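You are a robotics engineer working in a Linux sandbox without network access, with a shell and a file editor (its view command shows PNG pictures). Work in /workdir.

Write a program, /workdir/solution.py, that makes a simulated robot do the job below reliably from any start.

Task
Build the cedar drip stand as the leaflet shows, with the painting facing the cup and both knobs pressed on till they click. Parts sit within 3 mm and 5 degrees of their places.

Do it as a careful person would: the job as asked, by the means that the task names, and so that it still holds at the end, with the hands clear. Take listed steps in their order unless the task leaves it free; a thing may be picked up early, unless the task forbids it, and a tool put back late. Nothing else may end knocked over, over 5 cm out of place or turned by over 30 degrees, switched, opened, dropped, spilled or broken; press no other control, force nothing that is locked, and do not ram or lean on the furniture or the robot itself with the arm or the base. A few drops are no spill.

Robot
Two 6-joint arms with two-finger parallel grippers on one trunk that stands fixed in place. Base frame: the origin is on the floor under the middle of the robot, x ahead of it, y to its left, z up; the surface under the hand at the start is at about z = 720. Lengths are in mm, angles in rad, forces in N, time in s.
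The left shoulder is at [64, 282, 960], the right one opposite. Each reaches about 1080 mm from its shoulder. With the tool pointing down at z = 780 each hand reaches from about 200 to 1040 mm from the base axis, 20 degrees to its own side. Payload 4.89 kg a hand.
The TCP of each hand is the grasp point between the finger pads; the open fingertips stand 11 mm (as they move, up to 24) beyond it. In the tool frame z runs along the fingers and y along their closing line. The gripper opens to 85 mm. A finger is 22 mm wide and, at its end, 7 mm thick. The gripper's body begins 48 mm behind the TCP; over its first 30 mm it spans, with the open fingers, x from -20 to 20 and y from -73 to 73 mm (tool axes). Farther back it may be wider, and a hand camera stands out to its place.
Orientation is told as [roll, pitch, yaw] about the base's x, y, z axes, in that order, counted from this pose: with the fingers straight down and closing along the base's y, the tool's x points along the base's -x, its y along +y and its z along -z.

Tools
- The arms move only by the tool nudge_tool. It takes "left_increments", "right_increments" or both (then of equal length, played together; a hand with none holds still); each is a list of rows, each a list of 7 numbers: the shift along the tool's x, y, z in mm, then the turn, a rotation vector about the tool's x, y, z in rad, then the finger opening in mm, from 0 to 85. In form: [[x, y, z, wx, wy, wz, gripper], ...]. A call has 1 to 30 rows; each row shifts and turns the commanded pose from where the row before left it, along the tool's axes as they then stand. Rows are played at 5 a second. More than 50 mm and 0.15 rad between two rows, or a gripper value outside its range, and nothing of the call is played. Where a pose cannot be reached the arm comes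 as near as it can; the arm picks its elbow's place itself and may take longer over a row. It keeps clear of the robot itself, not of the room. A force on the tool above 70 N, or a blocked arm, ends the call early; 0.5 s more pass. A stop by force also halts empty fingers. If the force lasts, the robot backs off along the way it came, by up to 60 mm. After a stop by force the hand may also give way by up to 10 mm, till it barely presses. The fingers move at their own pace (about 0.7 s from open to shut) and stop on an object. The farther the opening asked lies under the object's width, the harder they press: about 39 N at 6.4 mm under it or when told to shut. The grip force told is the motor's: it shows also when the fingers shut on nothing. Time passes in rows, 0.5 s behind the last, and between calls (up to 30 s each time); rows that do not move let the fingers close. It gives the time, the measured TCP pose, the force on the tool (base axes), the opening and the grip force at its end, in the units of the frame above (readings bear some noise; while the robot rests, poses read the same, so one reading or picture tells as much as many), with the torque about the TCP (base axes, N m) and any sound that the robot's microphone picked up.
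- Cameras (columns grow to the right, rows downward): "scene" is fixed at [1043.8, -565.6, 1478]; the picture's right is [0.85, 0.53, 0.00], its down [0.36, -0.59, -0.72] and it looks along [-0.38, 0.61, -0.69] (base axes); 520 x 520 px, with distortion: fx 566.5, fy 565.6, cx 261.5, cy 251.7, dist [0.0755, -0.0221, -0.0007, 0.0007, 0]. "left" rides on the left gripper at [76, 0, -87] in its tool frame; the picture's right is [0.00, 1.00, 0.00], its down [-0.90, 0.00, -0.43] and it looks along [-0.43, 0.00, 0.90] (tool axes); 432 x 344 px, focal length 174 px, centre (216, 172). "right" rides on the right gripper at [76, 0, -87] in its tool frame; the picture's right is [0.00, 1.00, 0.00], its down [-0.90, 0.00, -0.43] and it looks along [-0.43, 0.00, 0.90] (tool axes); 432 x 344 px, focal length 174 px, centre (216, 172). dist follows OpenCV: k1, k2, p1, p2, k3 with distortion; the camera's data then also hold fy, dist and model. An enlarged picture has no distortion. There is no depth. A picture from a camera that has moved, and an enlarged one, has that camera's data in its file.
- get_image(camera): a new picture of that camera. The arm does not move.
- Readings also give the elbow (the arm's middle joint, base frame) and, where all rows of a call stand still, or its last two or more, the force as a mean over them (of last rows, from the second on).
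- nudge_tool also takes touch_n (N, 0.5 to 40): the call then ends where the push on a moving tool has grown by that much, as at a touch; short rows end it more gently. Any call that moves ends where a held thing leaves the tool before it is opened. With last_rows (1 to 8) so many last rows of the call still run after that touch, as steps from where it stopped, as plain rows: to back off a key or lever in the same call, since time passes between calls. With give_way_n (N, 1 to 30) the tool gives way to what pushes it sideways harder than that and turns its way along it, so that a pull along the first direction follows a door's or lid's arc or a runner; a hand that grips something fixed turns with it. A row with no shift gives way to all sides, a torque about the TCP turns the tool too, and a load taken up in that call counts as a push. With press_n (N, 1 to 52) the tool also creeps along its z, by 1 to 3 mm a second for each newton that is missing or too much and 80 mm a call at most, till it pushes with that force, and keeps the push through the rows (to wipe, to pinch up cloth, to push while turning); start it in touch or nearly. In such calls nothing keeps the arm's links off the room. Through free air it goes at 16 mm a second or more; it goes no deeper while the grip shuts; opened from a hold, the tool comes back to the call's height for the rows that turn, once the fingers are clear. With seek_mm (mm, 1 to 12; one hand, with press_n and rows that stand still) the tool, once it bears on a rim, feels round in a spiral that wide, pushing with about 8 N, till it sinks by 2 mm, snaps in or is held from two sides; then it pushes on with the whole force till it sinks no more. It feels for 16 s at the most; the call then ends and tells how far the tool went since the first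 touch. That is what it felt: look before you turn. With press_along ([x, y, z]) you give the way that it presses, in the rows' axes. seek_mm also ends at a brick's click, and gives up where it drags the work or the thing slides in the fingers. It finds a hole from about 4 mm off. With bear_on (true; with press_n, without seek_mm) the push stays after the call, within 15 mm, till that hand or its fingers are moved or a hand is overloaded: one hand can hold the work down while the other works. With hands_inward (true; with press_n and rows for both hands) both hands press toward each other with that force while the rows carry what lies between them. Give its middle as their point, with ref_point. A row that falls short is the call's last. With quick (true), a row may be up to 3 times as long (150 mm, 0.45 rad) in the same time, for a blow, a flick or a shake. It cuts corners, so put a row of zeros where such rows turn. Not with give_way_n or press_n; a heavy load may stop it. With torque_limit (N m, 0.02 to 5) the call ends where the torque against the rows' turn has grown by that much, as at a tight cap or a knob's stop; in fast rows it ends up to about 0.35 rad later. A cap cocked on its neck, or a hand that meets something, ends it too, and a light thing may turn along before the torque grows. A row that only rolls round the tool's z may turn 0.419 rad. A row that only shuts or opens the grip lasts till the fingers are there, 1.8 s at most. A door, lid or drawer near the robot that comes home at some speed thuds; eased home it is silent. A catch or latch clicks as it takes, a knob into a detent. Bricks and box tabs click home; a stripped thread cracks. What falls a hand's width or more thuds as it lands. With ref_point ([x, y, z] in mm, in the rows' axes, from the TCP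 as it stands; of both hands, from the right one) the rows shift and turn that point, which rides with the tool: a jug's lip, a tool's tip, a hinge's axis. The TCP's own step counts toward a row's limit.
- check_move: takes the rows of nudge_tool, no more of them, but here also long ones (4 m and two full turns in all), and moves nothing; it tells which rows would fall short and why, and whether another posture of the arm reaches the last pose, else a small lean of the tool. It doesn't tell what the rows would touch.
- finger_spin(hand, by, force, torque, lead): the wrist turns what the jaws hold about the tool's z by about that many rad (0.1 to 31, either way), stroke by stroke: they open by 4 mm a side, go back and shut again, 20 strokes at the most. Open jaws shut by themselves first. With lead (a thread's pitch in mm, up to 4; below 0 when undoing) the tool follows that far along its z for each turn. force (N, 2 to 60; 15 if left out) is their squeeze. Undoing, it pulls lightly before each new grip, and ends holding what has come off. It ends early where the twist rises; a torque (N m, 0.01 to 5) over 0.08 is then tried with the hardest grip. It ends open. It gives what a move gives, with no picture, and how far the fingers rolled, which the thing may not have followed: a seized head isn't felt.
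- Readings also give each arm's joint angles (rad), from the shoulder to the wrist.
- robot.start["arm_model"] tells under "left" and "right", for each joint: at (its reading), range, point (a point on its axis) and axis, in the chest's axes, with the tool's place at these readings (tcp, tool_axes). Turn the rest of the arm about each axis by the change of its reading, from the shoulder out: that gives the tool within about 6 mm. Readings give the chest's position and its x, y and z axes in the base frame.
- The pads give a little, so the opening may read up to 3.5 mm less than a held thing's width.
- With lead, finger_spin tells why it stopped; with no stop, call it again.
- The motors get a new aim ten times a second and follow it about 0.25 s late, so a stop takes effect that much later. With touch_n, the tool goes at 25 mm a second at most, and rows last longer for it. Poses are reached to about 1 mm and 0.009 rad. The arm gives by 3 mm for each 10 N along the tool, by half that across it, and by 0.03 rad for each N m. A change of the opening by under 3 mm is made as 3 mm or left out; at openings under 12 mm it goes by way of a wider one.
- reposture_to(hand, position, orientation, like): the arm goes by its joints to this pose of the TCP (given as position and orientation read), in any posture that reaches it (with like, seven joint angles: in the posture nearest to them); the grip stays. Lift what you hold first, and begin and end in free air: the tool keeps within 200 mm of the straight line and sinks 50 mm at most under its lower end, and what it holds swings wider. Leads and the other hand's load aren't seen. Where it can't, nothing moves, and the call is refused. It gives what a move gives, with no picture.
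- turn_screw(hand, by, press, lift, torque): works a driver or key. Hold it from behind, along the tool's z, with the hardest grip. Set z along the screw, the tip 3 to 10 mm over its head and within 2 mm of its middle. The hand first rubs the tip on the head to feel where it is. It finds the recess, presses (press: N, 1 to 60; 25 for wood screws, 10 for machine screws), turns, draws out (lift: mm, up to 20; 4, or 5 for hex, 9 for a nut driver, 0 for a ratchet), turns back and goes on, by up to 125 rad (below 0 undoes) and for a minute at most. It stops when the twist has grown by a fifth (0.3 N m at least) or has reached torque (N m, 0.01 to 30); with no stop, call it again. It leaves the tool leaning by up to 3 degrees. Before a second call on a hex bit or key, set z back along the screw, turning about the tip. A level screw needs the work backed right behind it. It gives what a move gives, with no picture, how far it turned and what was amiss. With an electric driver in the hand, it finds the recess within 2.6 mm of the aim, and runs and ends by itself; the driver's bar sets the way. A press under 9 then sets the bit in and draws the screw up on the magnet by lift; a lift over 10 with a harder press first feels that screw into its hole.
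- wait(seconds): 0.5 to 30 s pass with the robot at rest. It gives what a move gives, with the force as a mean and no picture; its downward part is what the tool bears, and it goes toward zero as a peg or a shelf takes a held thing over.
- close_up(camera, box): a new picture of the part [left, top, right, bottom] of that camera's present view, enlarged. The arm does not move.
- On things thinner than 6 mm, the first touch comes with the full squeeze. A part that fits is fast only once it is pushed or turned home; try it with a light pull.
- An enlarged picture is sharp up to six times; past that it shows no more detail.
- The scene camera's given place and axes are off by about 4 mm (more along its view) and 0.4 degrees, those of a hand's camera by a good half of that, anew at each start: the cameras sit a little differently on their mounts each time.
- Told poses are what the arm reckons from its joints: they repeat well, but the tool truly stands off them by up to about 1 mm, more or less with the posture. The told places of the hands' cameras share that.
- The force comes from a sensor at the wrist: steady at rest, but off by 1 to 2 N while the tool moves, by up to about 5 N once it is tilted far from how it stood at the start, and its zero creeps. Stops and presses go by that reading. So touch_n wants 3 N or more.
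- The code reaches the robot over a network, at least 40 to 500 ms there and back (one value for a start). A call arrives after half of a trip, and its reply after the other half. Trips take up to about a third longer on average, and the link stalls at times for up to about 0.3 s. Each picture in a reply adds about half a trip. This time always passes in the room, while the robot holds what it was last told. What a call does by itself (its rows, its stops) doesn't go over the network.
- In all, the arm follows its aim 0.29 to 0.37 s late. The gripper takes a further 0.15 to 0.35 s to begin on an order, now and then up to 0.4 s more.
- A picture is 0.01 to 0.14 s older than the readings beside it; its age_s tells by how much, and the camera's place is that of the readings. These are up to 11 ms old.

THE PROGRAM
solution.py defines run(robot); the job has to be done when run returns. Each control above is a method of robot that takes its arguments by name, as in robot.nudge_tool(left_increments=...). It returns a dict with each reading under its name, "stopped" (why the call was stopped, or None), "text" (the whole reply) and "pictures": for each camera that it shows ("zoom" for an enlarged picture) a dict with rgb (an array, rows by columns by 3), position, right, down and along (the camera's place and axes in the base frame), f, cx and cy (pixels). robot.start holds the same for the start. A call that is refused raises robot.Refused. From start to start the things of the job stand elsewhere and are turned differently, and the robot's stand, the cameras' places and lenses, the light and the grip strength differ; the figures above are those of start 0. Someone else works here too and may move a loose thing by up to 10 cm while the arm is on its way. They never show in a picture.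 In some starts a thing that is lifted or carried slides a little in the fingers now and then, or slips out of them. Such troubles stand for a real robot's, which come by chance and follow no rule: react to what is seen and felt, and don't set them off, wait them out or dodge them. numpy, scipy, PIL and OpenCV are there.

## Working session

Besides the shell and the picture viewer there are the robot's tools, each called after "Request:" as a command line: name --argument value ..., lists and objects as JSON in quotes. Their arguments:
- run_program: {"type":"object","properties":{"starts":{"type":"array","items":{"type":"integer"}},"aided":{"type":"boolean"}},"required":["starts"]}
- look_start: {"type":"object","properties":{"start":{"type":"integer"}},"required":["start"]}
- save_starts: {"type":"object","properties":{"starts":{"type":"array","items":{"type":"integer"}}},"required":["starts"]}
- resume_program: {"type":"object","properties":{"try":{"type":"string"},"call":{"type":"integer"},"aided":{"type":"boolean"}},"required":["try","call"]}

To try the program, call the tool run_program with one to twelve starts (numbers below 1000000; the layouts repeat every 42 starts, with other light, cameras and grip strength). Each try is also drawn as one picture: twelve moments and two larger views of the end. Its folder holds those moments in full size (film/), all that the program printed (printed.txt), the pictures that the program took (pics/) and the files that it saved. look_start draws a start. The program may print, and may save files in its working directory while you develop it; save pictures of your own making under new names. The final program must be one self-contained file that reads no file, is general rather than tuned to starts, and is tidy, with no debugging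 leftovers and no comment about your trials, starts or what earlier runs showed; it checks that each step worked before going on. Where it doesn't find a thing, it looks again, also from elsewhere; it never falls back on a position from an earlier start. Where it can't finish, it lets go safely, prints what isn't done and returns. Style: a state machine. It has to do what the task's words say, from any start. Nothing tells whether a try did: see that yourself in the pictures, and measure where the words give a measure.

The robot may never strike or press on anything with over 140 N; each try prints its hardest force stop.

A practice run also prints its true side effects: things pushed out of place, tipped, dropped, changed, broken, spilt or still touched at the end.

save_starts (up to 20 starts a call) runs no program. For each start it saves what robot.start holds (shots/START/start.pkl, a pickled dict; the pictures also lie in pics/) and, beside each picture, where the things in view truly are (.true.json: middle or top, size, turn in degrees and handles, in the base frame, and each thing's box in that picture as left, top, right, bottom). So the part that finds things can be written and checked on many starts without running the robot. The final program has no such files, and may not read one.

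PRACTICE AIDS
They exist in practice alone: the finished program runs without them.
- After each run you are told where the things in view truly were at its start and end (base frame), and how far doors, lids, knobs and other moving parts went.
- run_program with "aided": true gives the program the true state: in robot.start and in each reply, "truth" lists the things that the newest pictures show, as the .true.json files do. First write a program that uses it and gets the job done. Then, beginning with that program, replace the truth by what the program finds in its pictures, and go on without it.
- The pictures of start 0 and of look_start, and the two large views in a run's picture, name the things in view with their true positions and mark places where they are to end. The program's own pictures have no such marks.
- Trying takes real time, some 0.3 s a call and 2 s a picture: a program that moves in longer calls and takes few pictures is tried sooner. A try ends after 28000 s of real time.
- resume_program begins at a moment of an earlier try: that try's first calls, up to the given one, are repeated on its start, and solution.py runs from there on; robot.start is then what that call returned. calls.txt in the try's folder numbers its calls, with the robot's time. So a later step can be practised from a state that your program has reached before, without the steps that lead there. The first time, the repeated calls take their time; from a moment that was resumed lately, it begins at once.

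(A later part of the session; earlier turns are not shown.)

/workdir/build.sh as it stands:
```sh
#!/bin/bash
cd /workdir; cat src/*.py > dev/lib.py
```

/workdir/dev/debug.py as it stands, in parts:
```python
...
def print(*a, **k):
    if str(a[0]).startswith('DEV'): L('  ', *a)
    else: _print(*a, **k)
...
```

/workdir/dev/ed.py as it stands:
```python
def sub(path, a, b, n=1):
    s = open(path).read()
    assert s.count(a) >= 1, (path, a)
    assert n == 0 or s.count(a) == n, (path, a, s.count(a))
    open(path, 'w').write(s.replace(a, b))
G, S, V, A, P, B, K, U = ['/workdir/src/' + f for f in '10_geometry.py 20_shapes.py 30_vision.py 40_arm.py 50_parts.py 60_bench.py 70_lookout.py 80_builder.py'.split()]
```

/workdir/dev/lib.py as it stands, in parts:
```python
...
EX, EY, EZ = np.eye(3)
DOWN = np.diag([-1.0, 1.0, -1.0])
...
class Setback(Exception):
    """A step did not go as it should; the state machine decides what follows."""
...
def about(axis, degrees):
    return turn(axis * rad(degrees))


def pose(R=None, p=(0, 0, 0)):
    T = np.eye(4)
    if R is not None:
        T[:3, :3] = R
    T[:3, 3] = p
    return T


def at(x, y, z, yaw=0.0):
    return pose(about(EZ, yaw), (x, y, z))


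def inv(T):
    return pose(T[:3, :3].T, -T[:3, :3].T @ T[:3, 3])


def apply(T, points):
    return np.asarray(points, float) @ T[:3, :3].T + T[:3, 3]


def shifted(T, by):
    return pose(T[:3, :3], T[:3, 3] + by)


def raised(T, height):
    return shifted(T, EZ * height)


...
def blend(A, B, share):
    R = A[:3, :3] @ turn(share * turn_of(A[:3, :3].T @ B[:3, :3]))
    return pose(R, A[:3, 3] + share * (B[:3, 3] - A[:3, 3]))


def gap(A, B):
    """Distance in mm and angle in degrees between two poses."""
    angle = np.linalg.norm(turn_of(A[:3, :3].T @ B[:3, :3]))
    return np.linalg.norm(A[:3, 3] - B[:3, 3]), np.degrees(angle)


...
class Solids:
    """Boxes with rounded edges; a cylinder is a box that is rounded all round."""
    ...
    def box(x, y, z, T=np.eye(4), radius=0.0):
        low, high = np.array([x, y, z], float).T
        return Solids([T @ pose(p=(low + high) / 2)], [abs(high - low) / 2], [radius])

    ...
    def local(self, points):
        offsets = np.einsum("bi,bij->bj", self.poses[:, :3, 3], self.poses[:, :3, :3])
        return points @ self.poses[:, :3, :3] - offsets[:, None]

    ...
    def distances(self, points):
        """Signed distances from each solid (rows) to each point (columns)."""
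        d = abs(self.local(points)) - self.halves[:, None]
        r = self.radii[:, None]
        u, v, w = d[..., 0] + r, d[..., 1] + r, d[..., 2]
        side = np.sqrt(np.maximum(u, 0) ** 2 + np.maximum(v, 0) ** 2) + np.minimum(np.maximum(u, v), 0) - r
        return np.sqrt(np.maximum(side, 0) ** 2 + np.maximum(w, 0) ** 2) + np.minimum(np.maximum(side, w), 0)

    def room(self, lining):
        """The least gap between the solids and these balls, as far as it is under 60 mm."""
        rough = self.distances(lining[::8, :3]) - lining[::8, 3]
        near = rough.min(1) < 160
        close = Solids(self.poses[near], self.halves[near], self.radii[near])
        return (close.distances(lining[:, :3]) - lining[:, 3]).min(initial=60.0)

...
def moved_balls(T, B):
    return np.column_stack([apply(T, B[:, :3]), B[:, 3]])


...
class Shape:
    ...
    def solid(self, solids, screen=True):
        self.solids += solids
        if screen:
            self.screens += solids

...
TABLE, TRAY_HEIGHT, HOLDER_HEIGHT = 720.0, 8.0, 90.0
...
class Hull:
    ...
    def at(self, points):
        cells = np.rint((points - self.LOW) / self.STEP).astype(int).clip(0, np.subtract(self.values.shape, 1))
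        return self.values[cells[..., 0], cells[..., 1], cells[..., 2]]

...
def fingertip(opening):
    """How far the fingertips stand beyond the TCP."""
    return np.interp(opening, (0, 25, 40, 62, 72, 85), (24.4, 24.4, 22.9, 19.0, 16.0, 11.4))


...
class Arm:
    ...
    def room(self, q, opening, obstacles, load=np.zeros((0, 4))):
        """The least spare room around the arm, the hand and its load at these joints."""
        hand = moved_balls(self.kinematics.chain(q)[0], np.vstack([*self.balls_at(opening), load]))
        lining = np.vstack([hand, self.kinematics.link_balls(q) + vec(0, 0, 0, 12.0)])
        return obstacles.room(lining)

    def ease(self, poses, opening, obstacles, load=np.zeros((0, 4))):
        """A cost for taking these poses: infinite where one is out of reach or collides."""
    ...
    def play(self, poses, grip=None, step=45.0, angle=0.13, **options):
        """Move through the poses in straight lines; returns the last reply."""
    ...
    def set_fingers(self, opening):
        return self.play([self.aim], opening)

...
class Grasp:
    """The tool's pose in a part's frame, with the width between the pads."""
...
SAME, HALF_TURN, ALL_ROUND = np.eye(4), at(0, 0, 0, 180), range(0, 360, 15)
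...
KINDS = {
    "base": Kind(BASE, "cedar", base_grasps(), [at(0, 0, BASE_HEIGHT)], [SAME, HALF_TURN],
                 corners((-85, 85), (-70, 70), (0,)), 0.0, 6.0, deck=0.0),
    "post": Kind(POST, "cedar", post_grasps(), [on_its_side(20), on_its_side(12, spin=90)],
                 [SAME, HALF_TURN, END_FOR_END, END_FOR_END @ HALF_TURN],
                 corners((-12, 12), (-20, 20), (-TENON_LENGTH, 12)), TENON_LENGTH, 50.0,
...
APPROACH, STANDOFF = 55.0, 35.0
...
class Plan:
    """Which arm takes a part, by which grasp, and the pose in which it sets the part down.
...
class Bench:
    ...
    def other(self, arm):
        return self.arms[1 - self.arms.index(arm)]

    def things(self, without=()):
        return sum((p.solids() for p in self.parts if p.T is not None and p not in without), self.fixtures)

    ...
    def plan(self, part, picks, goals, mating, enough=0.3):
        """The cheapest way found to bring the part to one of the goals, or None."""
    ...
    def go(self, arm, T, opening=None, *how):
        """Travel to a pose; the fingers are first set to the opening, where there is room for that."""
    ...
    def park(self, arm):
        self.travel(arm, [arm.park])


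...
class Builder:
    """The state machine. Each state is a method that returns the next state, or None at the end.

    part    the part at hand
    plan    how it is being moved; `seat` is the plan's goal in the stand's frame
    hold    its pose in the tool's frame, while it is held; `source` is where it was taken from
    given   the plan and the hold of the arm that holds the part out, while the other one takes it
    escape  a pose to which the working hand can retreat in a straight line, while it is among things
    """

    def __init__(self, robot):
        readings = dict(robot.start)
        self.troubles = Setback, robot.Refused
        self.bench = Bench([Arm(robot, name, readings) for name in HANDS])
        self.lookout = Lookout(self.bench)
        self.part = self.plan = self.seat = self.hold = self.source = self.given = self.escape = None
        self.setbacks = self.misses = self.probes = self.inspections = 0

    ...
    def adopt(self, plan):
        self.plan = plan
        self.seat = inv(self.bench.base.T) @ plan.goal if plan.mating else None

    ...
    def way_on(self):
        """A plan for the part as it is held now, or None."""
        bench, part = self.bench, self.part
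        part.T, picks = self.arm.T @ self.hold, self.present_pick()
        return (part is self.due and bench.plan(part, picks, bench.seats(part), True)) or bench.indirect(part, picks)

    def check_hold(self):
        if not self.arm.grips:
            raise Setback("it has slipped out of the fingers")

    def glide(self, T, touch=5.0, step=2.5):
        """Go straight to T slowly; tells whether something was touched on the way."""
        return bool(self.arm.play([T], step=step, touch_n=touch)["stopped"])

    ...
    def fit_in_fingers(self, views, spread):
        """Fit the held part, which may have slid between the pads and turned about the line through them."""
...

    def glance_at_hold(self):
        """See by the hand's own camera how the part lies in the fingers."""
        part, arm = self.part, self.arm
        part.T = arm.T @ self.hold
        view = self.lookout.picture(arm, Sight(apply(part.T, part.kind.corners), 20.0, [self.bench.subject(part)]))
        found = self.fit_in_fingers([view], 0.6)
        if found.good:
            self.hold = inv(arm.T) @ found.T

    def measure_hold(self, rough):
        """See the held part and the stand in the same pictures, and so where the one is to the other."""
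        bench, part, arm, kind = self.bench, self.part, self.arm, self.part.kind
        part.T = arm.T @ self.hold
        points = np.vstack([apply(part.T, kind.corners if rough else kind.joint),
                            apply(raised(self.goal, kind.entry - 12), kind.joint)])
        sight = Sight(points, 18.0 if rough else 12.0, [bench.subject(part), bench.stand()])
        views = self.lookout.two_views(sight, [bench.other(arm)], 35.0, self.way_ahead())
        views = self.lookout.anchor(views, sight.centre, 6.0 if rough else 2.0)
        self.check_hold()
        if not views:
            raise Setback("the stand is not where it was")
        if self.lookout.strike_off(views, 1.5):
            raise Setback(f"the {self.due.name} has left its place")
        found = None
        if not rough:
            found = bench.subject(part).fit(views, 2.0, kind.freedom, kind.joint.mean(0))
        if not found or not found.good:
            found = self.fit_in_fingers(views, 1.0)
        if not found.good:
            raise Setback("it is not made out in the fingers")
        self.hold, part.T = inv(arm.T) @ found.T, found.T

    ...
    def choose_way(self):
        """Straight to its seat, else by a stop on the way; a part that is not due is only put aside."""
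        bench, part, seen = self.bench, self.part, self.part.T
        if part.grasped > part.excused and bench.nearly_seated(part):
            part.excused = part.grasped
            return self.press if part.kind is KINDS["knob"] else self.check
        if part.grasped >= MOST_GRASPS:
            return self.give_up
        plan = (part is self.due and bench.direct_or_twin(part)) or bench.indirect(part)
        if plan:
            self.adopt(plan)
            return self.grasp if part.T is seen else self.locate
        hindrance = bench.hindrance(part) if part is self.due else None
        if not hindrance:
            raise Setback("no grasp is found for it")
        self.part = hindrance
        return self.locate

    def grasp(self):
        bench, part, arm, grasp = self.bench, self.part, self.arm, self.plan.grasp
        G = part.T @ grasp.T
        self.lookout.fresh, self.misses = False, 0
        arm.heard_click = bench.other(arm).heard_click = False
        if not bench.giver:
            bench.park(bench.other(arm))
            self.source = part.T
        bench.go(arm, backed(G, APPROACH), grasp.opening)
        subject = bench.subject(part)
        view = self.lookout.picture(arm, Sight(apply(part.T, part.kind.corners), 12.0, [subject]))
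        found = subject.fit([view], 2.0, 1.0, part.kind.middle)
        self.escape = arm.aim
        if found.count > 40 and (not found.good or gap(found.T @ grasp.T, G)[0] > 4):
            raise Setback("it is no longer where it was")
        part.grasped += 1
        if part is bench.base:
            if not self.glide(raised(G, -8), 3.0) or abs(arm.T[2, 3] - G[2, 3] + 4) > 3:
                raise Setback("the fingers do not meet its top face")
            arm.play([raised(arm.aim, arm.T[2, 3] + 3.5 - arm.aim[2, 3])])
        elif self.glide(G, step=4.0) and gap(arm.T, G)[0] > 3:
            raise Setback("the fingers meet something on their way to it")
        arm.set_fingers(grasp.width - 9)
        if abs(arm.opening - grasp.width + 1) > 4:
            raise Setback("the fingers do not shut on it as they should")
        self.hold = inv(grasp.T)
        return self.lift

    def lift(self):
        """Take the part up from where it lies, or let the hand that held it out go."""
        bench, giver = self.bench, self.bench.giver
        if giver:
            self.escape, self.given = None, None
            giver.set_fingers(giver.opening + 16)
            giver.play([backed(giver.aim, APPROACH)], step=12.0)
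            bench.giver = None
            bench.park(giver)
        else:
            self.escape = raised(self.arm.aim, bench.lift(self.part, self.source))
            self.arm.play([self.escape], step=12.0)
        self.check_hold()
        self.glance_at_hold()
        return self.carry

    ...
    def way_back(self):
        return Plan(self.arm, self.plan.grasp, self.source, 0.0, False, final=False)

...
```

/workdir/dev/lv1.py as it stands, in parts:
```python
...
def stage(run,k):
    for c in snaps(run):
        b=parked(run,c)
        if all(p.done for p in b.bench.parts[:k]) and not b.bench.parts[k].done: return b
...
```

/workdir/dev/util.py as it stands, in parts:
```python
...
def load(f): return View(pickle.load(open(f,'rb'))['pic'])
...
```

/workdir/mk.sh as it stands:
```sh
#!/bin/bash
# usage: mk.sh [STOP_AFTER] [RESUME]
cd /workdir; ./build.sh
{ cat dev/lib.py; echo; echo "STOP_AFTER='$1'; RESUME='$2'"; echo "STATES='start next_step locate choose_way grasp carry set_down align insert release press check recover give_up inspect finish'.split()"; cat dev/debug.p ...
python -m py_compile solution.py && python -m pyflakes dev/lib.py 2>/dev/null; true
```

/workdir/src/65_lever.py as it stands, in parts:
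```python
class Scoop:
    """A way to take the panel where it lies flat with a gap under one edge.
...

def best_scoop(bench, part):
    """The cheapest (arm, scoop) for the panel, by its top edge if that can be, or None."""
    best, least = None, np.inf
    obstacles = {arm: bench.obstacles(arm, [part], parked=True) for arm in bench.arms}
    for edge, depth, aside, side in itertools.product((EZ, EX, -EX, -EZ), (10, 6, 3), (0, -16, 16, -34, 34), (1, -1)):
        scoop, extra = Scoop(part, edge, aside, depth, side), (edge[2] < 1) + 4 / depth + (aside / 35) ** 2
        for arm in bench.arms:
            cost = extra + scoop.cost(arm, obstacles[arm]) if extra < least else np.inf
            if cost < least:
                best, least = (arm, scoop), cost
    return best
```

```bash
cd /workdir; cat src/50_parts.py; cat dev/exp4.py; cat dev/lv1.py
```

```text
# ---------------------------------------------------------------- the parts

class Grasp:
    """The tool's pose in a part's frame, with the width between the pads."""

    def __init__(self, T, width, cost, play):
        self.T, self.width, self.cost = T, width, cost
        self.opening = min(width + 2 * play, FULL_OPEN)


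def grasps_at(point, toward, closing, width, depth, cost=0.0, play=8.0, low_camera=0.0):
    """A grasp, both ways round, whose pads meet the part at `point`, `depth` beyond the TCP."""
    axes = [frame(toward, side * closing) for side in (1, -1)]
    return [Grasp(pose(R, point - depth * R[:, 2]), width, cost + low_camera * R[2, 0], play) for R in axes]


def slanted(azimuth, tilt):
    """Approach and closing directions for a tool that leans from the part's z toward the azimuth."""
    R = about(EZ, azimuth)
    return R @ about(EY, tilt) @ -EZ, R @ EY


def base_grasps():
    """By the outside of the ring, with the weight hanging along the closing line."""
    return grasps_at(vec(0, CUP_Y, 1), -EZ, EY, 2 * RING_RADIUS, fingertip(2 * RING_RADIUS), play=5.0)


def post_grasps():
    found = []
    for azimuth, tilt, height, out in itertools.product(
            (0, 90, 180, 270), (38, 46, 55, 70, 90, 110, 130), (135, 110, 70, 30), (4, 12)):
        cost = abs(tilt - 46) / 40 + out / 30 + abs(height - 110) / 100 + 2.0 * (height < 100)
        found += grasps_at(about(EZ, azimuth) @ vec(out, 0, height), *slanted(azimuth, tilt),
                           24.0 if azimuth % 180 else 40.0, 8.0, cost, 6.0, low_camera=0.2)
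    return found


def edge_grasps(T, halves, width, cost):
    """By the faces of a board that lies in T's x-y plane, at any edge or corner."""
    found = []
    for x, y, azimuth in itertools.product((-0.85, -0.45, 0, 0.45, 0.85), (-0.85, -0.45, 0, 0.45, 0.85), range(0, 360, 30)):
        point, out = vec(x, y, 0) * halves, about(EZ, azimuth) @ EX
        if 0.85 in (abs(x), abs(y)) and unit(point) @ out > 0.7:
            found += grasps_at(apply(T, point), T[:3, :3] @ -out, T[:3, 2], width, 10.0, cost + abs(x * y), 8.0)
    return found


def panel_grasps():
    found = edge_grasps(pose(about(EX, 90), (0, 0, PANEL_HEIGHT / 2)), vec(55, 60, 0), 6.0, 3.0)
    for x, tilt in itertools.product((-16, 0, 16), (-30, -20, -10, 0, 10, 20, 30)):
        found += grasps_at(vec(x, 0, PANEL_HEIGHT), *slanted(0, tilt), 6.0, 0.0, abs(x) / 30 + abs(tilt) / 40)
    return found


def cup_grasps():
    """Across it near the rim or the foot; failing that, by its wall."""
    found = []
    for azimuth, tilt in itertools.product(range(0, 360, 15), (0, 15, 30, 50, 70, 90, 110, 130, 155, 180)):
        height, depth = (52, 6.0) if tilt < 45 else (44, 10.0) if tilt < 100 else (14, 10.0)
        found += grasps_at(vec(0, 0, height), *slanted(azimuth, tilt), 50 + height / 8, depth, abs(tilt - 15) / 50)
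        if tilt < 45:
            found += grasps_at(about(EZ, azimuth) @ vec(0, 25.6, CUP_HEIGHT), *slanted(azimuth, tilt), 4.5, 6.0, 3.0, 6.0)
    return found


def top_grasps():
    """One finger in the big hole and one on the edge, at the back, a side or the front; else by its faces."""
    found = edge_grasps(at(0, 0, TOP_THICKNESS / 2), vec(85, 70, 0), TOP_THICKNESS, 4.0)
    for azimuth, edge, cost in ((90, 94.0, 0.0), (0, 85.0, 0.3), (180, 85.0, 0.3), (270, 46.0, 0.8)):
        out = about(EZ, azimuth) @ EX
        for tilt, tips in itertools.product((-24, -12, 0, 12, 24), (-2.0, 5.0)):
            inner = np.sqrt(SOCK_HOLE_RADIUS ** 2 - (11 + abs(tilt) / 8) ** 2)
            toward = about(out, tilt) @ -EZ
            point = vec(0, CUP_Y, 7) + out * (inner + edge) / 2
            depth = fingertip(edge - inner) + (tips - 7) / np.cos(rad(tilt))
            found += grasps_at(point, toward, out, edge - inner, depth, cost + abs(tilt) / 30 + (tips + 2) / 7, 6.0)
    return found


def knob_grasps():
    """Across it, deep or with the very fingertips; failing that, end to end or with the pads' sides."""
    found = []
    for azimuth, tilt in itertools.product(range(0, 360, 15), (0, 25, 50, 62, 75, 90, 110, 128, 155, 180)):
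        slant, cost = slanted(azimuth, tilt), max(tilt - 65, 0) / 40
        if 45 < tilt < 135:
            found += grasps_at(vec(0, 0, 18), *slant, 24.0, 20.0 - 4.0 * np.sin(rad(tilt)) ** 4, cost, 6.5)
            found += grasps_at(vec(0, 0, 18), *slant, 24.0, 22.0, cost + 1.5, 4.0)
        else:
            found += grasps_at(vec(0, 0, 18), *slant, 24.0, 14.0, cost, 6.5)
            found += grasps_at(vec(0, 0, 18), *slant, 24.0, 19.0, cost + 1.5, 4.0)
        if tilt == 90:
            found += grasps_at(vec(0, 0, 16), slant[0], EZ, KNOB_HEIGHT, 18.0, 3.5, 5.0)
    return found + [Grasp(grasp.T @ at(x, 0, 0), grasp.width, grasp.cost + 2.0, 4.0)
                    for grasp in found[::2] + found[1::2] if grasp.cost >= 1.5 for x in (-6, 6)]


def sock_grasps():
    """Across the handle, from any side; failing that, across the ring or by its wall."""
    found = []
    for azimuth, tilt in itertools.product(range(0, 360, 30), (30, 60, 90, 120, 150)):
        found += grasps_at(vec(0, 0, 3.3), *slanted(azimuth, tilt), 75.6, 4.0, 5.0, 4.7)
    for azimuth, tilt in itertools.product(range(0, 360, 30), (-35, 0, 35)):
        found += grasps_at(about(EZ, azimuth) @ vec(0, 33, 3.3), *slanted(azimuth, tilt), 9.0, 14.0, 6.0, 6.0)
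    for tilt, roll, depth in itertools.product((-30, -15, 0, 20, 40, 60), range(-175, 180, 25), (14.0, 20.0)):
        toward, closing = (about(EY, roll) @ v for v in slanted(270, tilt))
        cost = abs(tilt - 10) / 60 + abs(roll) / 50 + (depth - 14) / 6
        found += grasps_at(vec(0, -70, 7), toward, closing, 14.0, depth, cost)
    return found


def corners(x, y, z):
    return np.array(list(itertools.product(x, y, z)), float)


class Kind:
    """What is known about one sort of part.

    colour  the material by which it is sought
    rests   the poses in which it can lie on a level surface at z = 0
    twins   moves of the part in its own frame that a first look cannot tell apart
    joint   points around the piece of it that goes into the stand
    entry   how far above its seat it first meets the stand
    lift    how far it is lifted straight up from where it lies
    spins   the turns about its axis with which it fits its seat alike
    deck    the height of its top face, if a small part could come to lie on that
    twist   how freely it turns about its axis while it is held
    stores  the holders that the trays have for it, as (tray, pose on that tray)
    """

    def __init__(self, shape, colour, grasps, rests, twins, joint, entry, lift,
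                 spins=(0,), stores=(), deck=None, twist=1.0):
        self.shape, self.colour, self.rests, self.twins = shape, colour, rests, twins
        self.joint, self.entry, self.lift, self.spins, self.stores = joint, entry, lift, spins, stores
        self.round, self.deck = len(spins) > 2, deck
        self.freedom = vec(1, 1, 0.01 if self.round else twist)
        self.grasps = sorted(grasps, key=lambda grasp: grasp.cost)
        self.balls = balls(shape.solids, 8)
        low, high = (self.balls[:, :3] - self.balls[:, 3:]).min(0), (self.balls[:, :3] + self.balls[:, 3:]).max(0)
        self.corners, self.middle = corners(*zip(low, high)), (low + high) / 2

    def grounded(self, R, floor):
        """The pose with this turn in which it touches the floor, its middle over the origin."""
        lowest = ((self.balls[:, :3] @ R.T)[:, 2] - self.balls[:, 3]).min()
        return pose(R, vec(0, 0, floor - lowest) - R @ self.middle * (1, 1, 0))

    def levelled(self, T):
        """Of the poses that are all one, that in which the top board's z, or a round part's y, points up."""
        if self.shape is TOP and T[2, 2] < 0:
            return T @ turned_about(self.middle, about(EY, 180))
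        if not self.round:
            return T
        return pose(frame(T[:3, 2], EZ if 25 < tilt_of(T) < 155 else EY), T[:3, 3])


def turned_about(point, R):
    return pose(R, point - R @ point)


def on_its_side(height, tilt=90.0, spin=0.0):
    return pose(about(EX, tilt) @ about(EZ, spin), (0, 0, height))


def resting(up, height):
    """The pose in which this direction of a part points up."""
    return pose(frame(up, EY).T, (0, 0, height))


SAME, HALF_TURN, ALL_ROUND = np.eye(4), at(0, 0, 0, 180), range(0, 360, 15)
END_FOR_END = turned_about(vec(0, 0, POST_LENGTH / 2), about(EX, 180))
QUARTER_TURNS = [turned_about(vec(0, 0, PANEL_HEIGHT / 2), about(EY, angle)) for angle in range(0, 360, 90)]
KINDS = {
    "base": Kind(BASE, "cedar", base_grasps(), [at(0, 0, BASE_HEIGHT)], [SAME, HALF_TURN],
                 corners((-85, 85), (-70, 70), (0,)), 0.0, 6.0, deck=0.0),
    "post": Kind(POST, "cedar", post_grasps(), [on_its_side(20), on_its_side(12, spin=90)],
                 [SAME, HALF_TURN, END_FOR_END, END_FOR_END @ HALF_TURN],
                 corners((-12, 12), (-20, 20), (-TENON_LENGTH, 12)), TENON_LENGTH, 50.0,
                 stores=[(0, pose(frame(-EX, -EZ), (94, y, 28))) for y in (-19, -82)]),
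    "panel": Kind(PANEL, "pale", panel_grasps(), [on_its_side(3)], QUARTER_TURNS + [T @ HALF_TURN for T in QUARTER_TURNS],
                  corners((-66, 66), (-12, 12), (0, 25)), POST_LENGTH, 35.0, stores=[(0, at(-60, 70, 0, 180))]),
    "cup": Kind(CUP, "enamel", cup_grasps(), [SAME, on_its_side(24.7, 86.5)], [SAME],
                corners((-30, 30), (-30, 30), (0, 50)), RING_HEIGHT, 40.0, ALL_ROUND),
    "top": Kind(TOP, "cedar", top_grasps(), [SAME], [SAME],
                corners((-75, 75), (0, 40), (0, TOP_THICKNESS)), PIN_LENGTH, 35.0, stores=[(1, at(70, 0, 12, 90))],
                deck=TOP_THICKNESS),
    "knob": Kind(KNOB, "dark", knob_grasps(), [SAME, on_its_side(11.2, 86.0)], [SAME],
                 corners((-14, 14), (-14, 14), (0, KNOB_HEIGHT)), PIN_LENGTH - TOP_THICKNESS, 35.0, ALL_ROUND),
    "sock": Kind(SOCK, "pale", sock_grasps(),
                 [resting((side * 0.87, 0.36, 0.35), 35.4) for side in (1, -1)] + [resting((0, -0.06, -1), 8.3)],
                 [at(0, 0, 0, yaw) for yaw in range(0, 360, 20)],
                 corners((-38, 38), (-88, 38), (0, 10)), SOCK_DEPTH, SOCK_DEPTH + 22,
                 stores=[(1, at(-90, -65, HOLDER_HEIGHT, 180))], twist=0.15),
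}


class Part:
    """One part: its seat in the base's frame, where it is, and whether it is built in."""

    def __init__(self, name, kind, seat):
        self.name, self.kind, self.seat = name, KINDS[kind], seat
        self.T, self.done, self.grasped, self.excused = None, False, 0, 0

    def solids(self):
        return self.kind.shape.solids.placed(self.T)


def leaflet_steps():
    """The parts in the order in which the leaflet builds them in."""
    deck = POST_LENGTH + TOP_THICKNESS
    return [Part("base", "base", SAME),
            Part("first post", "post", at(-POST_X, POST_Y, 0)),
            Part("second post", "post", at(POST_X, POST_Y, 0, 180)),
            Part("panel", "panel", at(0, POST_Y, 0)),
            Part("cup", "cup", at(0, CUP_Y, 0)),
            Part("top board", "top", at(0, 0, POST_LENGTH)),
            Part("first knob", "knob", at(-POST_X, POST_Y, deck)),
            Part("second knob", "knob", at(POST_X, POST_Y, deck)),
            Part("sock", "sock", at(0, CUP_Y, deck))]

def steps(b, state, until):
    while state is not None and state.__func__ is not until.__func__: state = state()
def lay(b, spot, yaw, face):
    be = b.bench; part = b.part = be.parts[3]
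    steps(b, b.locate, b.choose_way)
    picks = list(be.picks(part, part.T))
    goals = [at(*spot, yaw + d) @ pose(about(EX, face * 58), (0, 0, 3)) for d in (0, 180, 90, 270)]
    for g in goals:
        plan = be.plan(part, picks, [g], False)
        if plan: break
    plan.final = False; b.adopt(plan); L('lay', plan.arm.name, _show(plan.goal))
    steps(b, b.grasp, b.next_step)
    part.T = None; b.lookout.fresh = False
    steps(b, b.locate, b.choose_way); L('flat at', _show(part.T), apply(part.T, part.kind.middle))
def experiment(b):
    be = b.bench; part = be.parts[3]; r = be.arms[1]
    spot = be.middle[:3, 3] + (8, -450, 0); spot[2] = TABLE
    lay(b, spot, 90, -1)
    T = part.T; c = apply(T, part.kind.middle); n = T[:3, 1] * np.sign(T[2, 1])
    # corner pinch
    best = None
    for sx, sz, s in itertools.product((1, -1), (1, -1), (1, -1)):
        d = unit(T[:3, 0] * sx + T[:3, 2] * sz); corner = apply(T, (55 * sx, 0, 60 + 60 * sz))
        R = frame(-EZ, s * np.cross(EZ, d)); p = corner - d * 9.0; p[2] = TABLE + 1.2 + fingertip(38)
        G = pose(R, p); cost = r.ease([G, raised(G, 55)], 56, be.obstacles(r, [part]) .placed(at(0, 0, -3)))
        if best is None or cost < best[0]: best = cost, G
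    G = best[1]; L('pinch', best[0], _show(G))
    be.park(be.arms[0]); be.go(r, raised(G, 55), 54)
    b.plan.arm = r
    b.glide(raised(G, -10), 3.0); floor = r.T[2, 3] - fingertip(54); L('floor', floor)
    r.play([raised(r.aim, floor + 1.8 + fingertip(38) - r.aim[2, 3])])
    for w in (44, 38, 32, 26):
        r.set_fingers(w); L('asked', w, 'opening', r.opening, 'force', r.reading('finger_force')); r.picture()
        if r.opening > w + 5: break
    r.play([raised(r.aim, 40)], step=8.); L('lifted', r.opening, r.reading('finger_force')); r.picture()
    r.robot.wait(seconds=3); r.picture(); r.play([r.aim]); L('later', r.opening)
    b.glide(raised(r.aim, -42), 3.); r.set_fingers(54); r.play([raised(r.aim, 55)])
    # friction of the fingertips on the table
    P = pose(DOWN, be.middle[:3, 3] + (120, -430, 0)); P[2, 3] = TABLE + 24.4
    be.go(r, raised(P, 50), 0.); b.glide(raised(P, -10), 4.)
    for f in (8., 8., 16.):
        r.play([shifted(r.aim, (-20, 0, 0))], step=1., press_n=f); L('slide', f, r.reading('ft_force'))
    r.play([raised(r.aim, 50)])
    # drag the panel
    part.T = None; b.lookout.fresh = False; steps(b, b.locate, b.choose_way); c = apply(part.T, part.kind.middle); L('now at', c)
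    P = pose(DOWN, c + (0, 0, 3 + fingertip(50)))
    be.go(r, raised(P, 50), 50.); b.glide(raised(P, -10), 4.)
    r.play([shifted(r.aim, (40, 0, 0))], step=3., press_n=5.); L('drag', r.reading('ft_force'))
    r.play([r.aim @ at(0, 0, 0, 40)], angle=.05, press_n=5.); L('turn', r.reading('ft_force'))
    r.play([raised(r.aim, 50)]); r.picture()
    b.lookout.examine(part, shifted(part.T, (40, 0, 0)) @ turned_about(part.kind.middle, about(EY, 40 * -np.sign(part.T[2, 1])))); L('after drag', _show(part.T), None if part.T is None else apply(part.T, part.kind.middle))
def run(robot):
    spy = Spy(robot); s = pickle.load(open(RESUME, 'rb')); spy.start = s['start']; DEV['calls'] = s['calls']
    b = Builder(spy); b.bench.arms[0].note(robot.wait(seconds=0.5)); DEV['calls'] += 1; _restore(b, s)
    try: experiment(b)
    except Exception: L(traceback.format_exc()); print(traceback.format_exc()[-600:])
from n2 import *
def stage(run,k):
    for c in snaps(run):
        b=parked(run,c)
        if all(p.done for p in b.bench.parts[:k]) and not b.bench.parts[k].done: return b
def flats(be,part,n,rng):
    out=[]
    while len(out)<n:
        p=be.middle[:3,3]+(rng.uniform(-110,150),rng.uniform(-330,60),0); yaw=rng.uniform(0,360); face=rng.choice([1,-1])
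        for z in np.arange(723.5,745,1.):
            T=at(p[0],p[1],z,yaw)@pose(about(EX,90*face))@pose(p=-part.kind.middle)
            if be.things([part]).room(moved_balls(T,part.kind.balls))>0: out.append(T); break
    return out
if __name__=='__main__':
  rng=np.random.default_rng(1)
  for run in ['018_start6','021_start1','021_start3','021_start7','021_start8','021_start10','021_start11','018_start13']:
    b=stage(run,3)
    if not b: continue
    be=b.bench; part=be.parts[3]; res=[]; t=time.time()
    for T in flats(be,part,10,rng):
        part.T=T; lv=best_scoop(be,part); m=apply(T,part.kind.middle)-be.middle[:3,3]
        res.append(f'({m[0]:.0f},{m[1]:.0f},{m[2]:.0f}):'+('-' if not lv else lv[0].name[0]+str(lv[1].grasp.T[:3,3].round().astype(int).tolist()).replace(" ","")))
    print(run,be.middle[:2,3].round(),round(time.time()-t),' '.join(res))
```

```bash
cd /workdir/dev; cat ed.py; cat ../src/10_geometry.py | sed -n 1,200p; cat n2.py | head -60
```

```text
def sub(path, a, b, n=1):
    s = open(path).read()
    assert s.count(a) >= 1, (path, a)
    assert n == 0 or s.count(a) == n, (path, a, s.count(a))
    open(path, 'w').write(s.replace(a, b))
G, S, V, A, P, B, K, U = ['/workdir/src/' + f for f in '10_geometry.py 20_shapes.py 30_vision.py 40_arm.py 50_parts.py 60_bench.py 70_lookout.py 80_builder.py'.split()]
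"""Builds the cedar drip stand: base, posts, panel, cup, top board, knobs, sock.

Every part is found by fitting its shape to the edges in the pictures. Grasps and
paths are picked with a model of the arms and of what stands on the table. A state
machine takes the leaflet's steps in order and checks each one before the next.
Poses are 4x4 matrices in the robot's base frame; lengths are in mm.
"""
import contextlib
import itertools

import cv2
import numpy as np
from scipy import ndimage
from scipy.sparse import csgraph
from scipy.spatial.transform import Rotation

EX, EY, EZ = np.eye(3)
DOWN = np.diag([-1.0, 1.0, -1.0])
HANDS = ("left", "right")
RANDOM = np.random.default_rng(0)
rad = np.radians


class Setback(Exception):
    """A step did not go as it should; the state machine decides what follows."""


# ---------------------------------------------------------------- poses

def vec(*values):
    return np.array(values, float)


def unit(v):
    return v / np.maximum(np.linalg.norm(v, axis=-1, keepdims=True), 1e-9)


def turn(rotvec):
    return cv2.Rodrigues(np.asarray(rotvec, float))[0]


def turn_of(R):
    return Rotation.from_matrix(R).as_rotvec()


def about(axis, degrees):
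    return turn(axis * rad(degrees))


def pose(R=None, p=(0, 0, 0)):
    T = np.eye(4)
    if R is not None:
        T[:3, :3] = R
    T[:3, 3] = p
    return T


def at(x, y, z, yaw=0.0):
    return pose(about(EZ, yaw), (x, y, z))


def inv(T):
    return pose(T[:3, :3].T, -T[:3, :3].T @ T[:3, 3])


def apply(T, points):
    return np.asarray(points, float) @ T[:3, :3].T + T[:3, 3]


def shifted(T, by):
    return pose(T[:3, :3], T[:3, 3] + by)


def raised(T, height):
    return shifted(T, EZ * height)


def backed(T, distance):
    return shifted(T, -T[:3, 2] * distance)


def frame(z, y):
    """The rotation with this z axis whose y axis is nearest to the given one."""
    z = unit(np.asarray(z, float))
    x = unit(np.cross(y, z))
    return np.column_stack([x, np.cross(z, x), z])


def blend(A, B, share):
    R = A[:3, :3] @ turn(share * turn_of(A[:3, :3].T @ B[:3, :3]))
    return pose(R, A[:3, 3] + share * (B[:3, 3] - A[:3, 3]))


def gap(A, B):
    """Distance in mm and angle in degrees between two poses."""
    angle = np.linalg.norm(turn_of(A[:3, :3].T @ B[:3, :3]))
    return np.linalg.norm(A[:3, 3] - B[:3, 3]), np.degrees(angle)


def yaw_of(T):
    return np.degrees(np.arctan2(T[1, 0], T[0, 0]))


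def tilt_of(T):
    return np.degrees(np.arccos(np.clip(T[2, 2], -1, 1)))


def wrap(degrees):
    return (degrees + 180.0) % 360.0 - 180.0


class Solids:
    """Boxes with rounded edges; a cylinder is a box that is rounded all round."""

    def __init__(self, poses=(), halves=(), radii=()):
        self.poses = np.array(poses, float).reshape(-1, 4, 4)
        self.halves = np.array(halves, float).reshape(-1, 3)
        self.radii = np.array(radii, float).reshape(-1)

    @staticmethod
    def box(x, y, z, T=np.eye(4), radius=0.0):
        low, high = np.array([x, y, z], float).T
        return Solids([T @ pose(p=(low + high) / 2)], [abs(high - low) / 2], [radius])

    @staticmethod
    def cylinder(radius, z, T=np.eye(4)):
        return Solids.box((-radius, radius), (-radius, radius), z, T, radius)

    def __add__(self, other):
        return Solids(np.concatenate([self.poses, other.poses]),
                      np.concatenate([self.halves, other.halves]),
                      np.concatenate([self.radii, other.radii]))

    def placed(self, T):
        return Solids(T @ self.poses, self.halves, self.radii)

    def local(self, points):
        offsets = np.einsum("bi,bij->bj", self.poses[:, :3, 3], self.poses[:, :3, :3])
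        return points @ self.poses[:, :3, :3] - offsets[:, None]

    def grown(self, by):
        return Solids(self.poses, self.halves + by, self.radii + by * (self.radii > 0))

    def distances(self, points):
        """Signed distances from each solid (rows) to each point (columns)."""
        d = abs(self.local(points)) - self.halves[:, None]
        r = self.radii[:, None]
        u, v, w = d[..., 0] + r, d[..., 1] + r, d[..., 2]
        side = np.sqrt(np.maximum(u, 0) ** 2 + np.maximum(v, 0) ** 2) + np.minimum(np.maximum(u, v), 0) - r
        return np.sqrt(np.maximum(side, 0) ** 2 + np.maximum(w, 0) ** 2) + np.minimum(np.maximum(side, w), 0)

    def room(self, lining):
        """The least gap between the solids and these balls, as far as it is under 60 mm."""
        rough = self.distances(lining[::8, :3]) - lining[::8, 3]
        near = rough.min(1) < 160
        close = Solids(self.poses[near], self.halves[near], self.radii[near])
        return (close.distances(lining[:, :3]) - lining[:, 3]).min(initial=60.0)

    def hide(self, eye, points, grow=0.0):
        """Which of the points the solids hide from the eye."""
        return (self.hits(eye, points, grow) < 1).any(0)

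    def hits(self, eye, points, grow=0.0):
        """After what share of the way from the eye to each point (columns) each solid (rows) is met."""
        start = self.local(eye[None])
        way = self.local(points) - start
        way[abs(way) < 1e-6] = 1e-6
        half = np.maximum(self.halves + grow, 0.05)[:, None]
        a, b = (-half - start) / way, (half - start) / way
        enter, leave = np.minimum(a, b).max(2), np.maximum(a, b).min(2)
        round_ = self.radii > 0
        if round_.any():
            s, w = start[round_, :, :2], way[round_, :, :2]
            ww, sw = (w * w).sum(2), (s * w).sum(2)
            room = sw * sw - ww * ((s * s).sum(2) - half[round_, :, 0] ** 2)
            root = np.sqrt(np.maximum(room, 0))
            enter[round_] = np.maximum(enter[round_], (-sw - root) / ww)
            leave[round_] = np.minimum(leave[round_], (-sw + root) / ww)
        return np.where((enter < leave) & (leave > 0), enter, np.inf)


def balls(solids, size):
    """Balls (x, y, z, radius) of about this radius that line the solids."""
    found = []
    for T, half, radius in zip(solids.poses, solids.halves, solids.radii):
        r = min(size, half.min())
        ticks = [np.linspace(r - h, h - r, int(np.ceil(2 * (h - r) / (1.6 * size))) + 1) for h in half]
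        grid = np.array(list(itertools.product(*ticks)))
        grid = grid[(abs(grid) > half - r - 1e-6).any(1)]
        if radius:
            spread = np.maximum(np.hypot(grid[:, 0], grid[:, 1]), 1e-6)
            grid[:, :2] *= (abs(grid[:, :2]).max(1) / spread)[:, None]
        found.append(np.column_stack([apply(T, grid), np.full(len(grid), r)]))
    return np.concatenate(found)


def moved_balls(T, B):
    return np.column_stack([apply(T, B[:, :3]), B[:, 3]])
from n1 import *
import h2
def tell(p): return 'None' if not p else f'{p.arm.name} aloft {p.aloft} final {p.final} cost {p.cost:.1f} grasp {p.grasp.T[:3,3].round()} {p.grasp.T[:3,2].round(2)} goal {show(p.goal)} tool {(p.goal@p.grasp.T)[:3,2].round(2)}'
def chain(b,be,part):
    for leg in range(4):
        t=time.time(); p=be.direct(part,part.T) or be.indirect(part); print('   ',round(time.time()-t,1),tell(p))
        for a in be.arms: a.aim=a.kinematics.chain(a.park)[0]; a.readings[a.name+'_opening']=85.
        be.giver=None
        if not p or p.final: break
        part.T=part.kind.levelled(p.goal)
        if p.aloft: be.giver=p.arm; p.arm.aim=p.goal@p.grasp.T; p.arm.readings[p.arm.name+'_opening']=p.grasp.width
if __name__=='__main__':
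  for run,name,k in CASES:
    b,be,part=case(run,name,k); print('==',run,name,show(part.T)); chain(b,be,part)
  for run,n,name,tr in h2.CASES[:5]+h2.CASES[6:7]:
    b,be,part=h2.setup(run,n,name); part.grasped=1; G=b.lookout.guesses(part,True)[0]; kind=part.kind
    f=Subject(kind.shape,G,be.things([part])).fit(b.lookout.overview,6.,5.,kind.middle,[G@t for t in kind.twins]); part.T=kind.levelled(f.T); print('==',run,name,show(part.T),round(f.share,2)); chain(b,be,part)
```

```bash
cd /workdir; ls shots | head -30 | tr '\n' ' '; python - <<'E'
import json,glob
f=sorted(glob.glob('shots/6/pics/*scene*.true.json'))[0]
for t in json.load(open(f)) if isinstance(json.load(open(f)),list) else json.load(open(f))['things']:
    print({k:v for k,v in t.items() if k not in('box',)})
E
grep -n "TRAY\b\|LEAFLET" src/20_shapes.py; grep -n "def make_tray" -A12 src/20_shapes.py
```

```text
0 1 10 11 12 13 14 15 16 17 18 19 2 3 4 5 6 7 8 9 {'name': 'cedar stand base', 'centre': [856.0, 29.0, 732.0], 'size': [170.0, 140.0, 24.0], 'yaw': 90.0, 'tilt': 0, 'foot_top_z': [720.0, 744.0]}
{'name': 'grooved post', 'centre': [794.0, -301.0, 756.0], 'size': [24.0, 40.0, 205.0], 'yaw': 88.0, 'tilt': 90, 'foot_top_z': [736.0, 776.0]}
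{'name': 'grooved post', 'centre': [796.0, -238.0, 756.0], 'size': [24.0, 40.0, 205.0], 'yaw': 88.0, 'tilt': 90, 'foot_top_z': [736.0, 776.0]}
{'name': 'painted panel', 'centre': [728.0, -147.0, 788.0], 'size': [110.0, 6.0, 120.0], 'yaw': 178.0, 'tilt': 0, 'foot_top_z': [728.0, 848.0]}
{'name': 'little blue cup', 'centre': [726.0, 504.0, 749.0], 'size': [56.0, 55.0, 58.0], 'yaw': -127.0, 'tilt': 0, 'foot_top_z': [720.0, 778.0]}
{'name': 'cedar top board', 'centre': [870.0, 269.0, 747.0], 'size': [170.0, 140.0, 14.0], 'yaw': 88.0, 'tilt': 0, 'foot_top_z': [740.0, 754.0]}
{'name': 'new coffee sock', 'centre': [709.0, 234.0, 786.0], 'size': [78.0, 126.0, 92.0], 'yaw': 178.0, 'tilt': 0, 'foot_top_z': [740.0, 832.0]}
{'name': 'dark knob', 'centre': [845.0, -161.0, 740.0], 'size': [25.0, 25.0, 32.0], 'yaw': 8.0, 'tilt': 86, 'foot_top_z': [726.0, 754.0]}
{'name': 'dark knob', 'centre': [680.0, -77.0, 732.0], 'size': [25.0, 25.0, 32.0], 'yaw': 77.0, 'tilt': 86, 'foot_top_z': [715.0, 748.0]}
{'name': 'sock board', 'centre': [800.0, 271.0, 769.0], 'size': [240.0, 310.0, 98.0], 'yaw': 88.0, 'tilt': 0, 'foot_top_z': [720.0, 818.0]}
{'name': 'drip stand leaflet', 'centre': [542.0, 33.0, 853.0], 'size': [420.0, 193.0, 265.0], 'yaw': 88.0, 'tilt': 0, 'foot_top_z': [720.0, 985.0]}
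{'name': 'post board', 'centre': [786.0, -219.0, 735.0], 'size': [240.0, 310.0, 30.0], 'yaw': 88.0, 'tilt': 0, 'foot_top_z': [720.0, 750.0]}
250:TRAY, LEAFLET, BOWL = make_tray(), make_leaflet(), make_bowl()
223:def make_tray():
224-    """Origin in the middle of the top face; the lip is at the -x end."""
225-    s = Shape("grey", 8.0, 0.35)
226-    s.block((-155, 155), (-120, 120), (-TRAY_HEIGHT, 0), without=[(2, 0), (0, 0)])
227-    s.block((-155, -147), (-120, 120), (0, 22), without=[(2, 0)])
228-    return s
229-
230-
231-def make_leaflet():
232-    """Origin in the middle of the sheet's foot; it faces +x and leans back on its prop."""
233-    s = Shape("any", 8.0)
234-    s.face(apply(SHEET, [(0, -210, 0), (0, 210, 0), (0, 210, 302), (0, -210, 302)]), SHEET[:3, 0])
235-    s.solid(Solids.box((-4, 5), (-210, 210), (0, 304), SHEET))
```

```bash
cd /workdir/dev; cat > /tmp/e1.py <<'E'
from ed import *
W='/workdir/src/65_lever.py'
s=open(W).read()
i=s.index('def best_scoop')
s=s[:i]+'''def best_scoop(bench, part):
    """The cheapest scoop for the panel, by its top edge if that can be, as (arm, scoop); or None."""
    best, least = None, np.inf
    obstacles = {arm: bench.obstacles(arm, [part], parked=True) for arm in bench.arms}
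    for edge, depth, aside, side in itertools.product((EZ, EX, -EX, -EZ), (10, 6, 3), (0, -16, 16, -34, 34), (1, -1)):
        scoop, extra = Scoop(part, edge, aside, depth, side), (edge[2] < 1) + 4 / depth + (aside / 35) ** 2
        for arm in bench.arms:
            cost = extra + scoop.cost(arm, obstacles[arm]) if extra < least else np.inf
            if cost < least:
                best, least = (arm, scoop), cost
    return best


def slides(bench, part):
    """Ways, as poses at their bends, by which the flat panel can slide till it juts over the edge of what it lies on."""
    middle, around = apply(part.T, part.kind.middle), bench.things([part]) + bench.bounds
    floors = [Solids.box((-155, 155), (-120, 120), (-TRAY_HEIGHT, 0), tray) for tray in bench.trays] + [bench.table]
    floor = min(floors, key=lambda solid: abs(solid.distances(middle[None] - 3 * EZ)).item())
    axes, rim = floor.poses[0, :3, :3], floor.halves[0] - 30
    lining = moved_balls(raised(part.T, 4), part.kind.balls) * (1, 1, 1, 1.3)
    least, ways = min(around.room(lining), 2.0) - 0.3, []
    for heading, length, axis, sign in itertools.product(range(0, 360, 30), (0, 30, 70, 120, 180), (0, 1), (1, -1)):
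        via = axes @ about(EZ, heading) @ EX * length
        place = floor.local(middle + via)[0, 0]
        end = via + axes[:, axis] * (sign * rim[axis] - place[axis])
        if (length or not heading) and (abs(place) < rim + 12)[:2].all():
            ways.append((1.2 * length + np.linalg.norm(end - via), via, end))
    for _, via, end in sorted(ways, key=lambda way: way[0]):
        track = np.vstack([np.linspace(end, via, 30), np.linspace(via, 0 * via, 20)])
        if all(around.room(lining + (*shift, 0)) > least for shift in track):
            yield [shifted(part.T, shift) for shift in (0 * via, via, end)]


def best_slide(bench, part):
    """A slide after which the panel can be scooped, as (arm, tool poses, the panel's last pose); or None."""
    seen, ends = part.T, []
    for way in slides(bench, part) if abs(seen[2, 1]) > 0.998 else []:
        if len(ends) < 6 and all(gap(way[-1], T)[0] > 35 for T in ends):
            ends.append(way[-1])
            part.T = way[-1]
            scoop, part.T = best_scoop(bench, part), seen
            for arm, roll in itertools.product(bench.arms, range(0, 360, 45)) if scoop else []:
                poses = [pose(DOWN @ about(EZ, roll), apply(T, part.kind.middle) + EZ * (3 + fingertip(20))) for T in way]
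                track = [blend(a, b, t) for a, b in zip(poses, poses[1:]) for t in np.linspace(0, 1, 6)]
                if arm.ease(track + [raised(T, APPROACH) for T in poses], 20.0, bench.obstacles(arm, [part], True)) < 1:
                    return arm, poses, way[-1]
    return None
'''
open(W,'w').write(s)
sub(U,'''        hindrance = bench.hindrance(part) if part is self.due else None
''','''        if part.kind is KINDS["panel"]:
            self.trick = best_scoop(bench, part)
            if self.trick:
                return self.scoop
            self.trick = best_slide(bench, part)
            if self.trick:
                return self.slide
        hindrance = bench.hindrance(part) if part is self.due else None
''')
sub(U,'''    def lift(self):
''','''    def slide(self):
        """Slide the flat panel under the fingertips till it juts over an edge."""
        bench, part, (arm, poses, end) = self.bench, self.part, self.trick
        self.begin(Plan(arm, Grasp(SAME, 0.0, 0.0, 10.0), end, 0.0, False))
        bench.go(arm, raised(poses[0], APPROACH), self.plan.grasp.opening)
        part.grasped, self.escape = part.grasped + 1, arm.aim
        if not self.glide(raised(poses[0], -6), 3.0) or gap(arm.T, poses[0])[0] > 4:
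            raise Setback("the fingers do not meet its face")
        for a, b in zip(poses, poses[1:]):
            arm.play([shifted(arm.aim, (b - a)[:3, 3])], step=4.0, press_n=5.0)
        arm.play([raised(arm.aim, APPROACH)], step=12.0)
        part.T, self.escape = end, None
        return self.locate

    def scoop(self):
        """Swing the flat panel up by a fingertip under its edge, and shut the fingers on it."""
        bench, part, (arm, scoop) = self.bench, self.part, self.trick
        self.begin(Plan(arm, scoop.grasp, scoop.T, 0.0, False, final=False))
        bench.go(arm, raised(scoop.entry[0], APPROACH), scoop.OPENING)
        part.grasped, self.escape, self.source = part.grasped + 1, arm.aim, scoop.T
        above = self.glide(scoop.entry[0], 3.0) * (arm.T[2, 3] - scoop.entry[0][2, 3] + 0.4)
        if above > 3:
            raise Setback("the fingertip does not get under it")
        arm.play([raised(T, above) for T in scoop.entry], step=2.0, touch_n=8.0)
        if arm.play(scoop.swing + [scoop.T @ scoop.grasp.T], step=4.0, angle=0.05, touch_n=12.0)["stopped"]:
            raise Setback("it does not swing up")
        self.shut()
        return self.lift

    def lift(self):
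''')
sub(U,'''        G = part.T @ grasp.T
        self.lookout.fresh, self.misses = False, 0
        arm.heard_click = bench.other(arm).heard_click = False
        if not bench.giver:
            bench.park(bench.other(arm))
            self.source = part.T
        bench.go(''','''        G = part.T @ grasp.T
        self.begin(self.plan)
        bench.go(''')
sub(U,'''        arm.set_fingers(grasp.width - 9)
        if abs(arm.opening - grasp.width + 1) > 4:
            raise Setback("the fingers do not shut on it as they should")
        self.hold = inv(grasp.T)
        return self.lift
''','''        self.shut()
        return self.lift
''')
sub(U,'''    def check_hold(self):
''','''    def begin(self, plan):
        """Make ready to put a hand on the part."""
        bench = self.bench
        self.adopt(plan)
        self.lookout.fresh, self.misses = False, 0
        for arm in bench.arms:
            arm.heard_click = False
        if not bench.giver:
            bench.park(bench.other(plan.arm))
            self.source = self.part.T

    def shut(self):
        grasp = self.plan.grasp
        self.arm.set_fingers(grasp.width - 9)
        if abs(self.arm.opening - grasp.width + 1) > 4:
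            raise Setback("the fingers do not shut on it as they should")
        self.hold = inv(grasp.T)

    def check_hold(self):
''')
sub(U,'''        self.check_hold()
        self.glance_at_hold()
        return self.carry
''','''        self.check_hold()
        self.glance_at_hold(1.5 if self.trick else 0.6)
        if self.trick:
            self.adopt(self.way_on() or self.way_back())
        return self.carry
''')
sub(U,'''    def glance_at_hold(self):''','''    def glance_at_hold(self, spread=0.6):''')
sub(U,'''self.fit_in_fingers([view], 0.6)''','''self.fit_in_fingers([view], spread)''')
sub(U,'''        bench, part, seen = self.bench, self.part, self.part.T
''','''        bench, part, seen, self.trick = self.bench, self.part, self.part.T, None
''')
sub(U,'''        self.part = self.plan = self.seat = self.hold = self.source = self.given = self.escape = None
''','''        self.part = self.plan = self.seat = self.hold = self.source = self.given = self.escape = self.trick = None
''')
sub(U,'''    escape  a pose''','''    trick   the scoop or the slide by which the panel is got at where it lies flat
    escape  a pose''')
sub(U,'''        self.adopt(plan)
        self.hold = None
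        return self.grasp
''','''        self.adopt(plan)
        self.hold = self.trick = None
        return self.grasp
''')
sub('/workdir/mk.sh',"grasp carry set_down","grasp slide scoop lift hold_out carry set_down")
E
PYTHONPATH=. python /tmp/e1.py; cd ..; ./build.sh; cd dev; python names.py | tail -30; cat > lv2.py <<'E'
from lv1 import *
rng=np.random.default_rng(2)
for run in ['018_start6','021_start1','021_start3','021_start7']:
    b=stage(run,3)
    if not b: continue
    be=b.bench; part=be.parts[3]; k=0
    while k<8:
        p=be.middle[:3,3]+(rng.uniform(-110,250),rng.uniform(-480,100),0); yaw=rng.uniform(0,360); face=rng.choice([1,-1])
        for z in (723.1,731.1):
            T=at(p[0],p[1],z,yaw)@pose(about(EX,90*face))@pose(p=-part.kind.middle)
            if be.things([part]).room(moved_balls(T,part.kind.balls))>0: break
        else: continue
        part.T=T; t=time.time()
        if best_scoop(be,part): continue
        k+=1; r=best_slide(be,part); m=apply(T,part.kind.middle)-be.middle[:3,3]
        print(run,m.round(),round(time.time()-t),r and (r[0].name,[(P[:2,3]-be.middle[:2,3]).round().tolist() for P in r[1]]))
E
python lv2.py
```

```text
undefined set()
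unused []
self attrs undefined {'STEP', 'ROW', 'append', 'LOW', 'sort', 'UPRIGHT', 'HIGH', 'OPENING'}
unused consts []
long [681, 789, 820, 1118, 1139, 1255, 1345, 1354, 1442, 1574, 1720, 1730, 1748, 1776, 2180, 2218, 2483, 2530]
018_start6 [ 223. -207.   11.] 1 None
018_start6 [ 189. -191.   11.] 1 None
018_start6 [ 191. -257.   11.] 1 None
018_start6 [ 236. -446.    3.] 1 None
018_start6 [ 167. -443.    3.] 1 None
018_start6 [ 176. -449.    3.] 1 None
018_start6 [ 111. -430.    3.] 1 None
018_start6 [ 187. -163.   11.] 1 None
021_start1 [ 241. -129.    3.] 1 None
021_start1 [ -72. -478.    3.] 2 None
021_start1 [236. -68.   3.] 1 None
021_start1 [ 240. -325.    3.] 1 None
021_start1 [ 237. -472.    3.] 1 None
021_start1 [152.  47.   3.] 1 None
021_start1 [ -25. -436.    3.] 2 None
021_start1 [ 240. -280.    3.] 1 None
021_start7 [ -15. -473.    3.] 1 None
021_start7 [ 234. -381.    3.] 1 None
021_start7 [105.  94.  11.] 1 None
021_start7 [ 246. -338.    3.] 1 None
021_start7 [ -27. -442.    3.] 2 None
021_start7 [ 228. -122.   11.] 1 None
021_start7 [ 162. -269.   11.] 0 None
021_start7 [ 145. -280.   11.] 1 None
```

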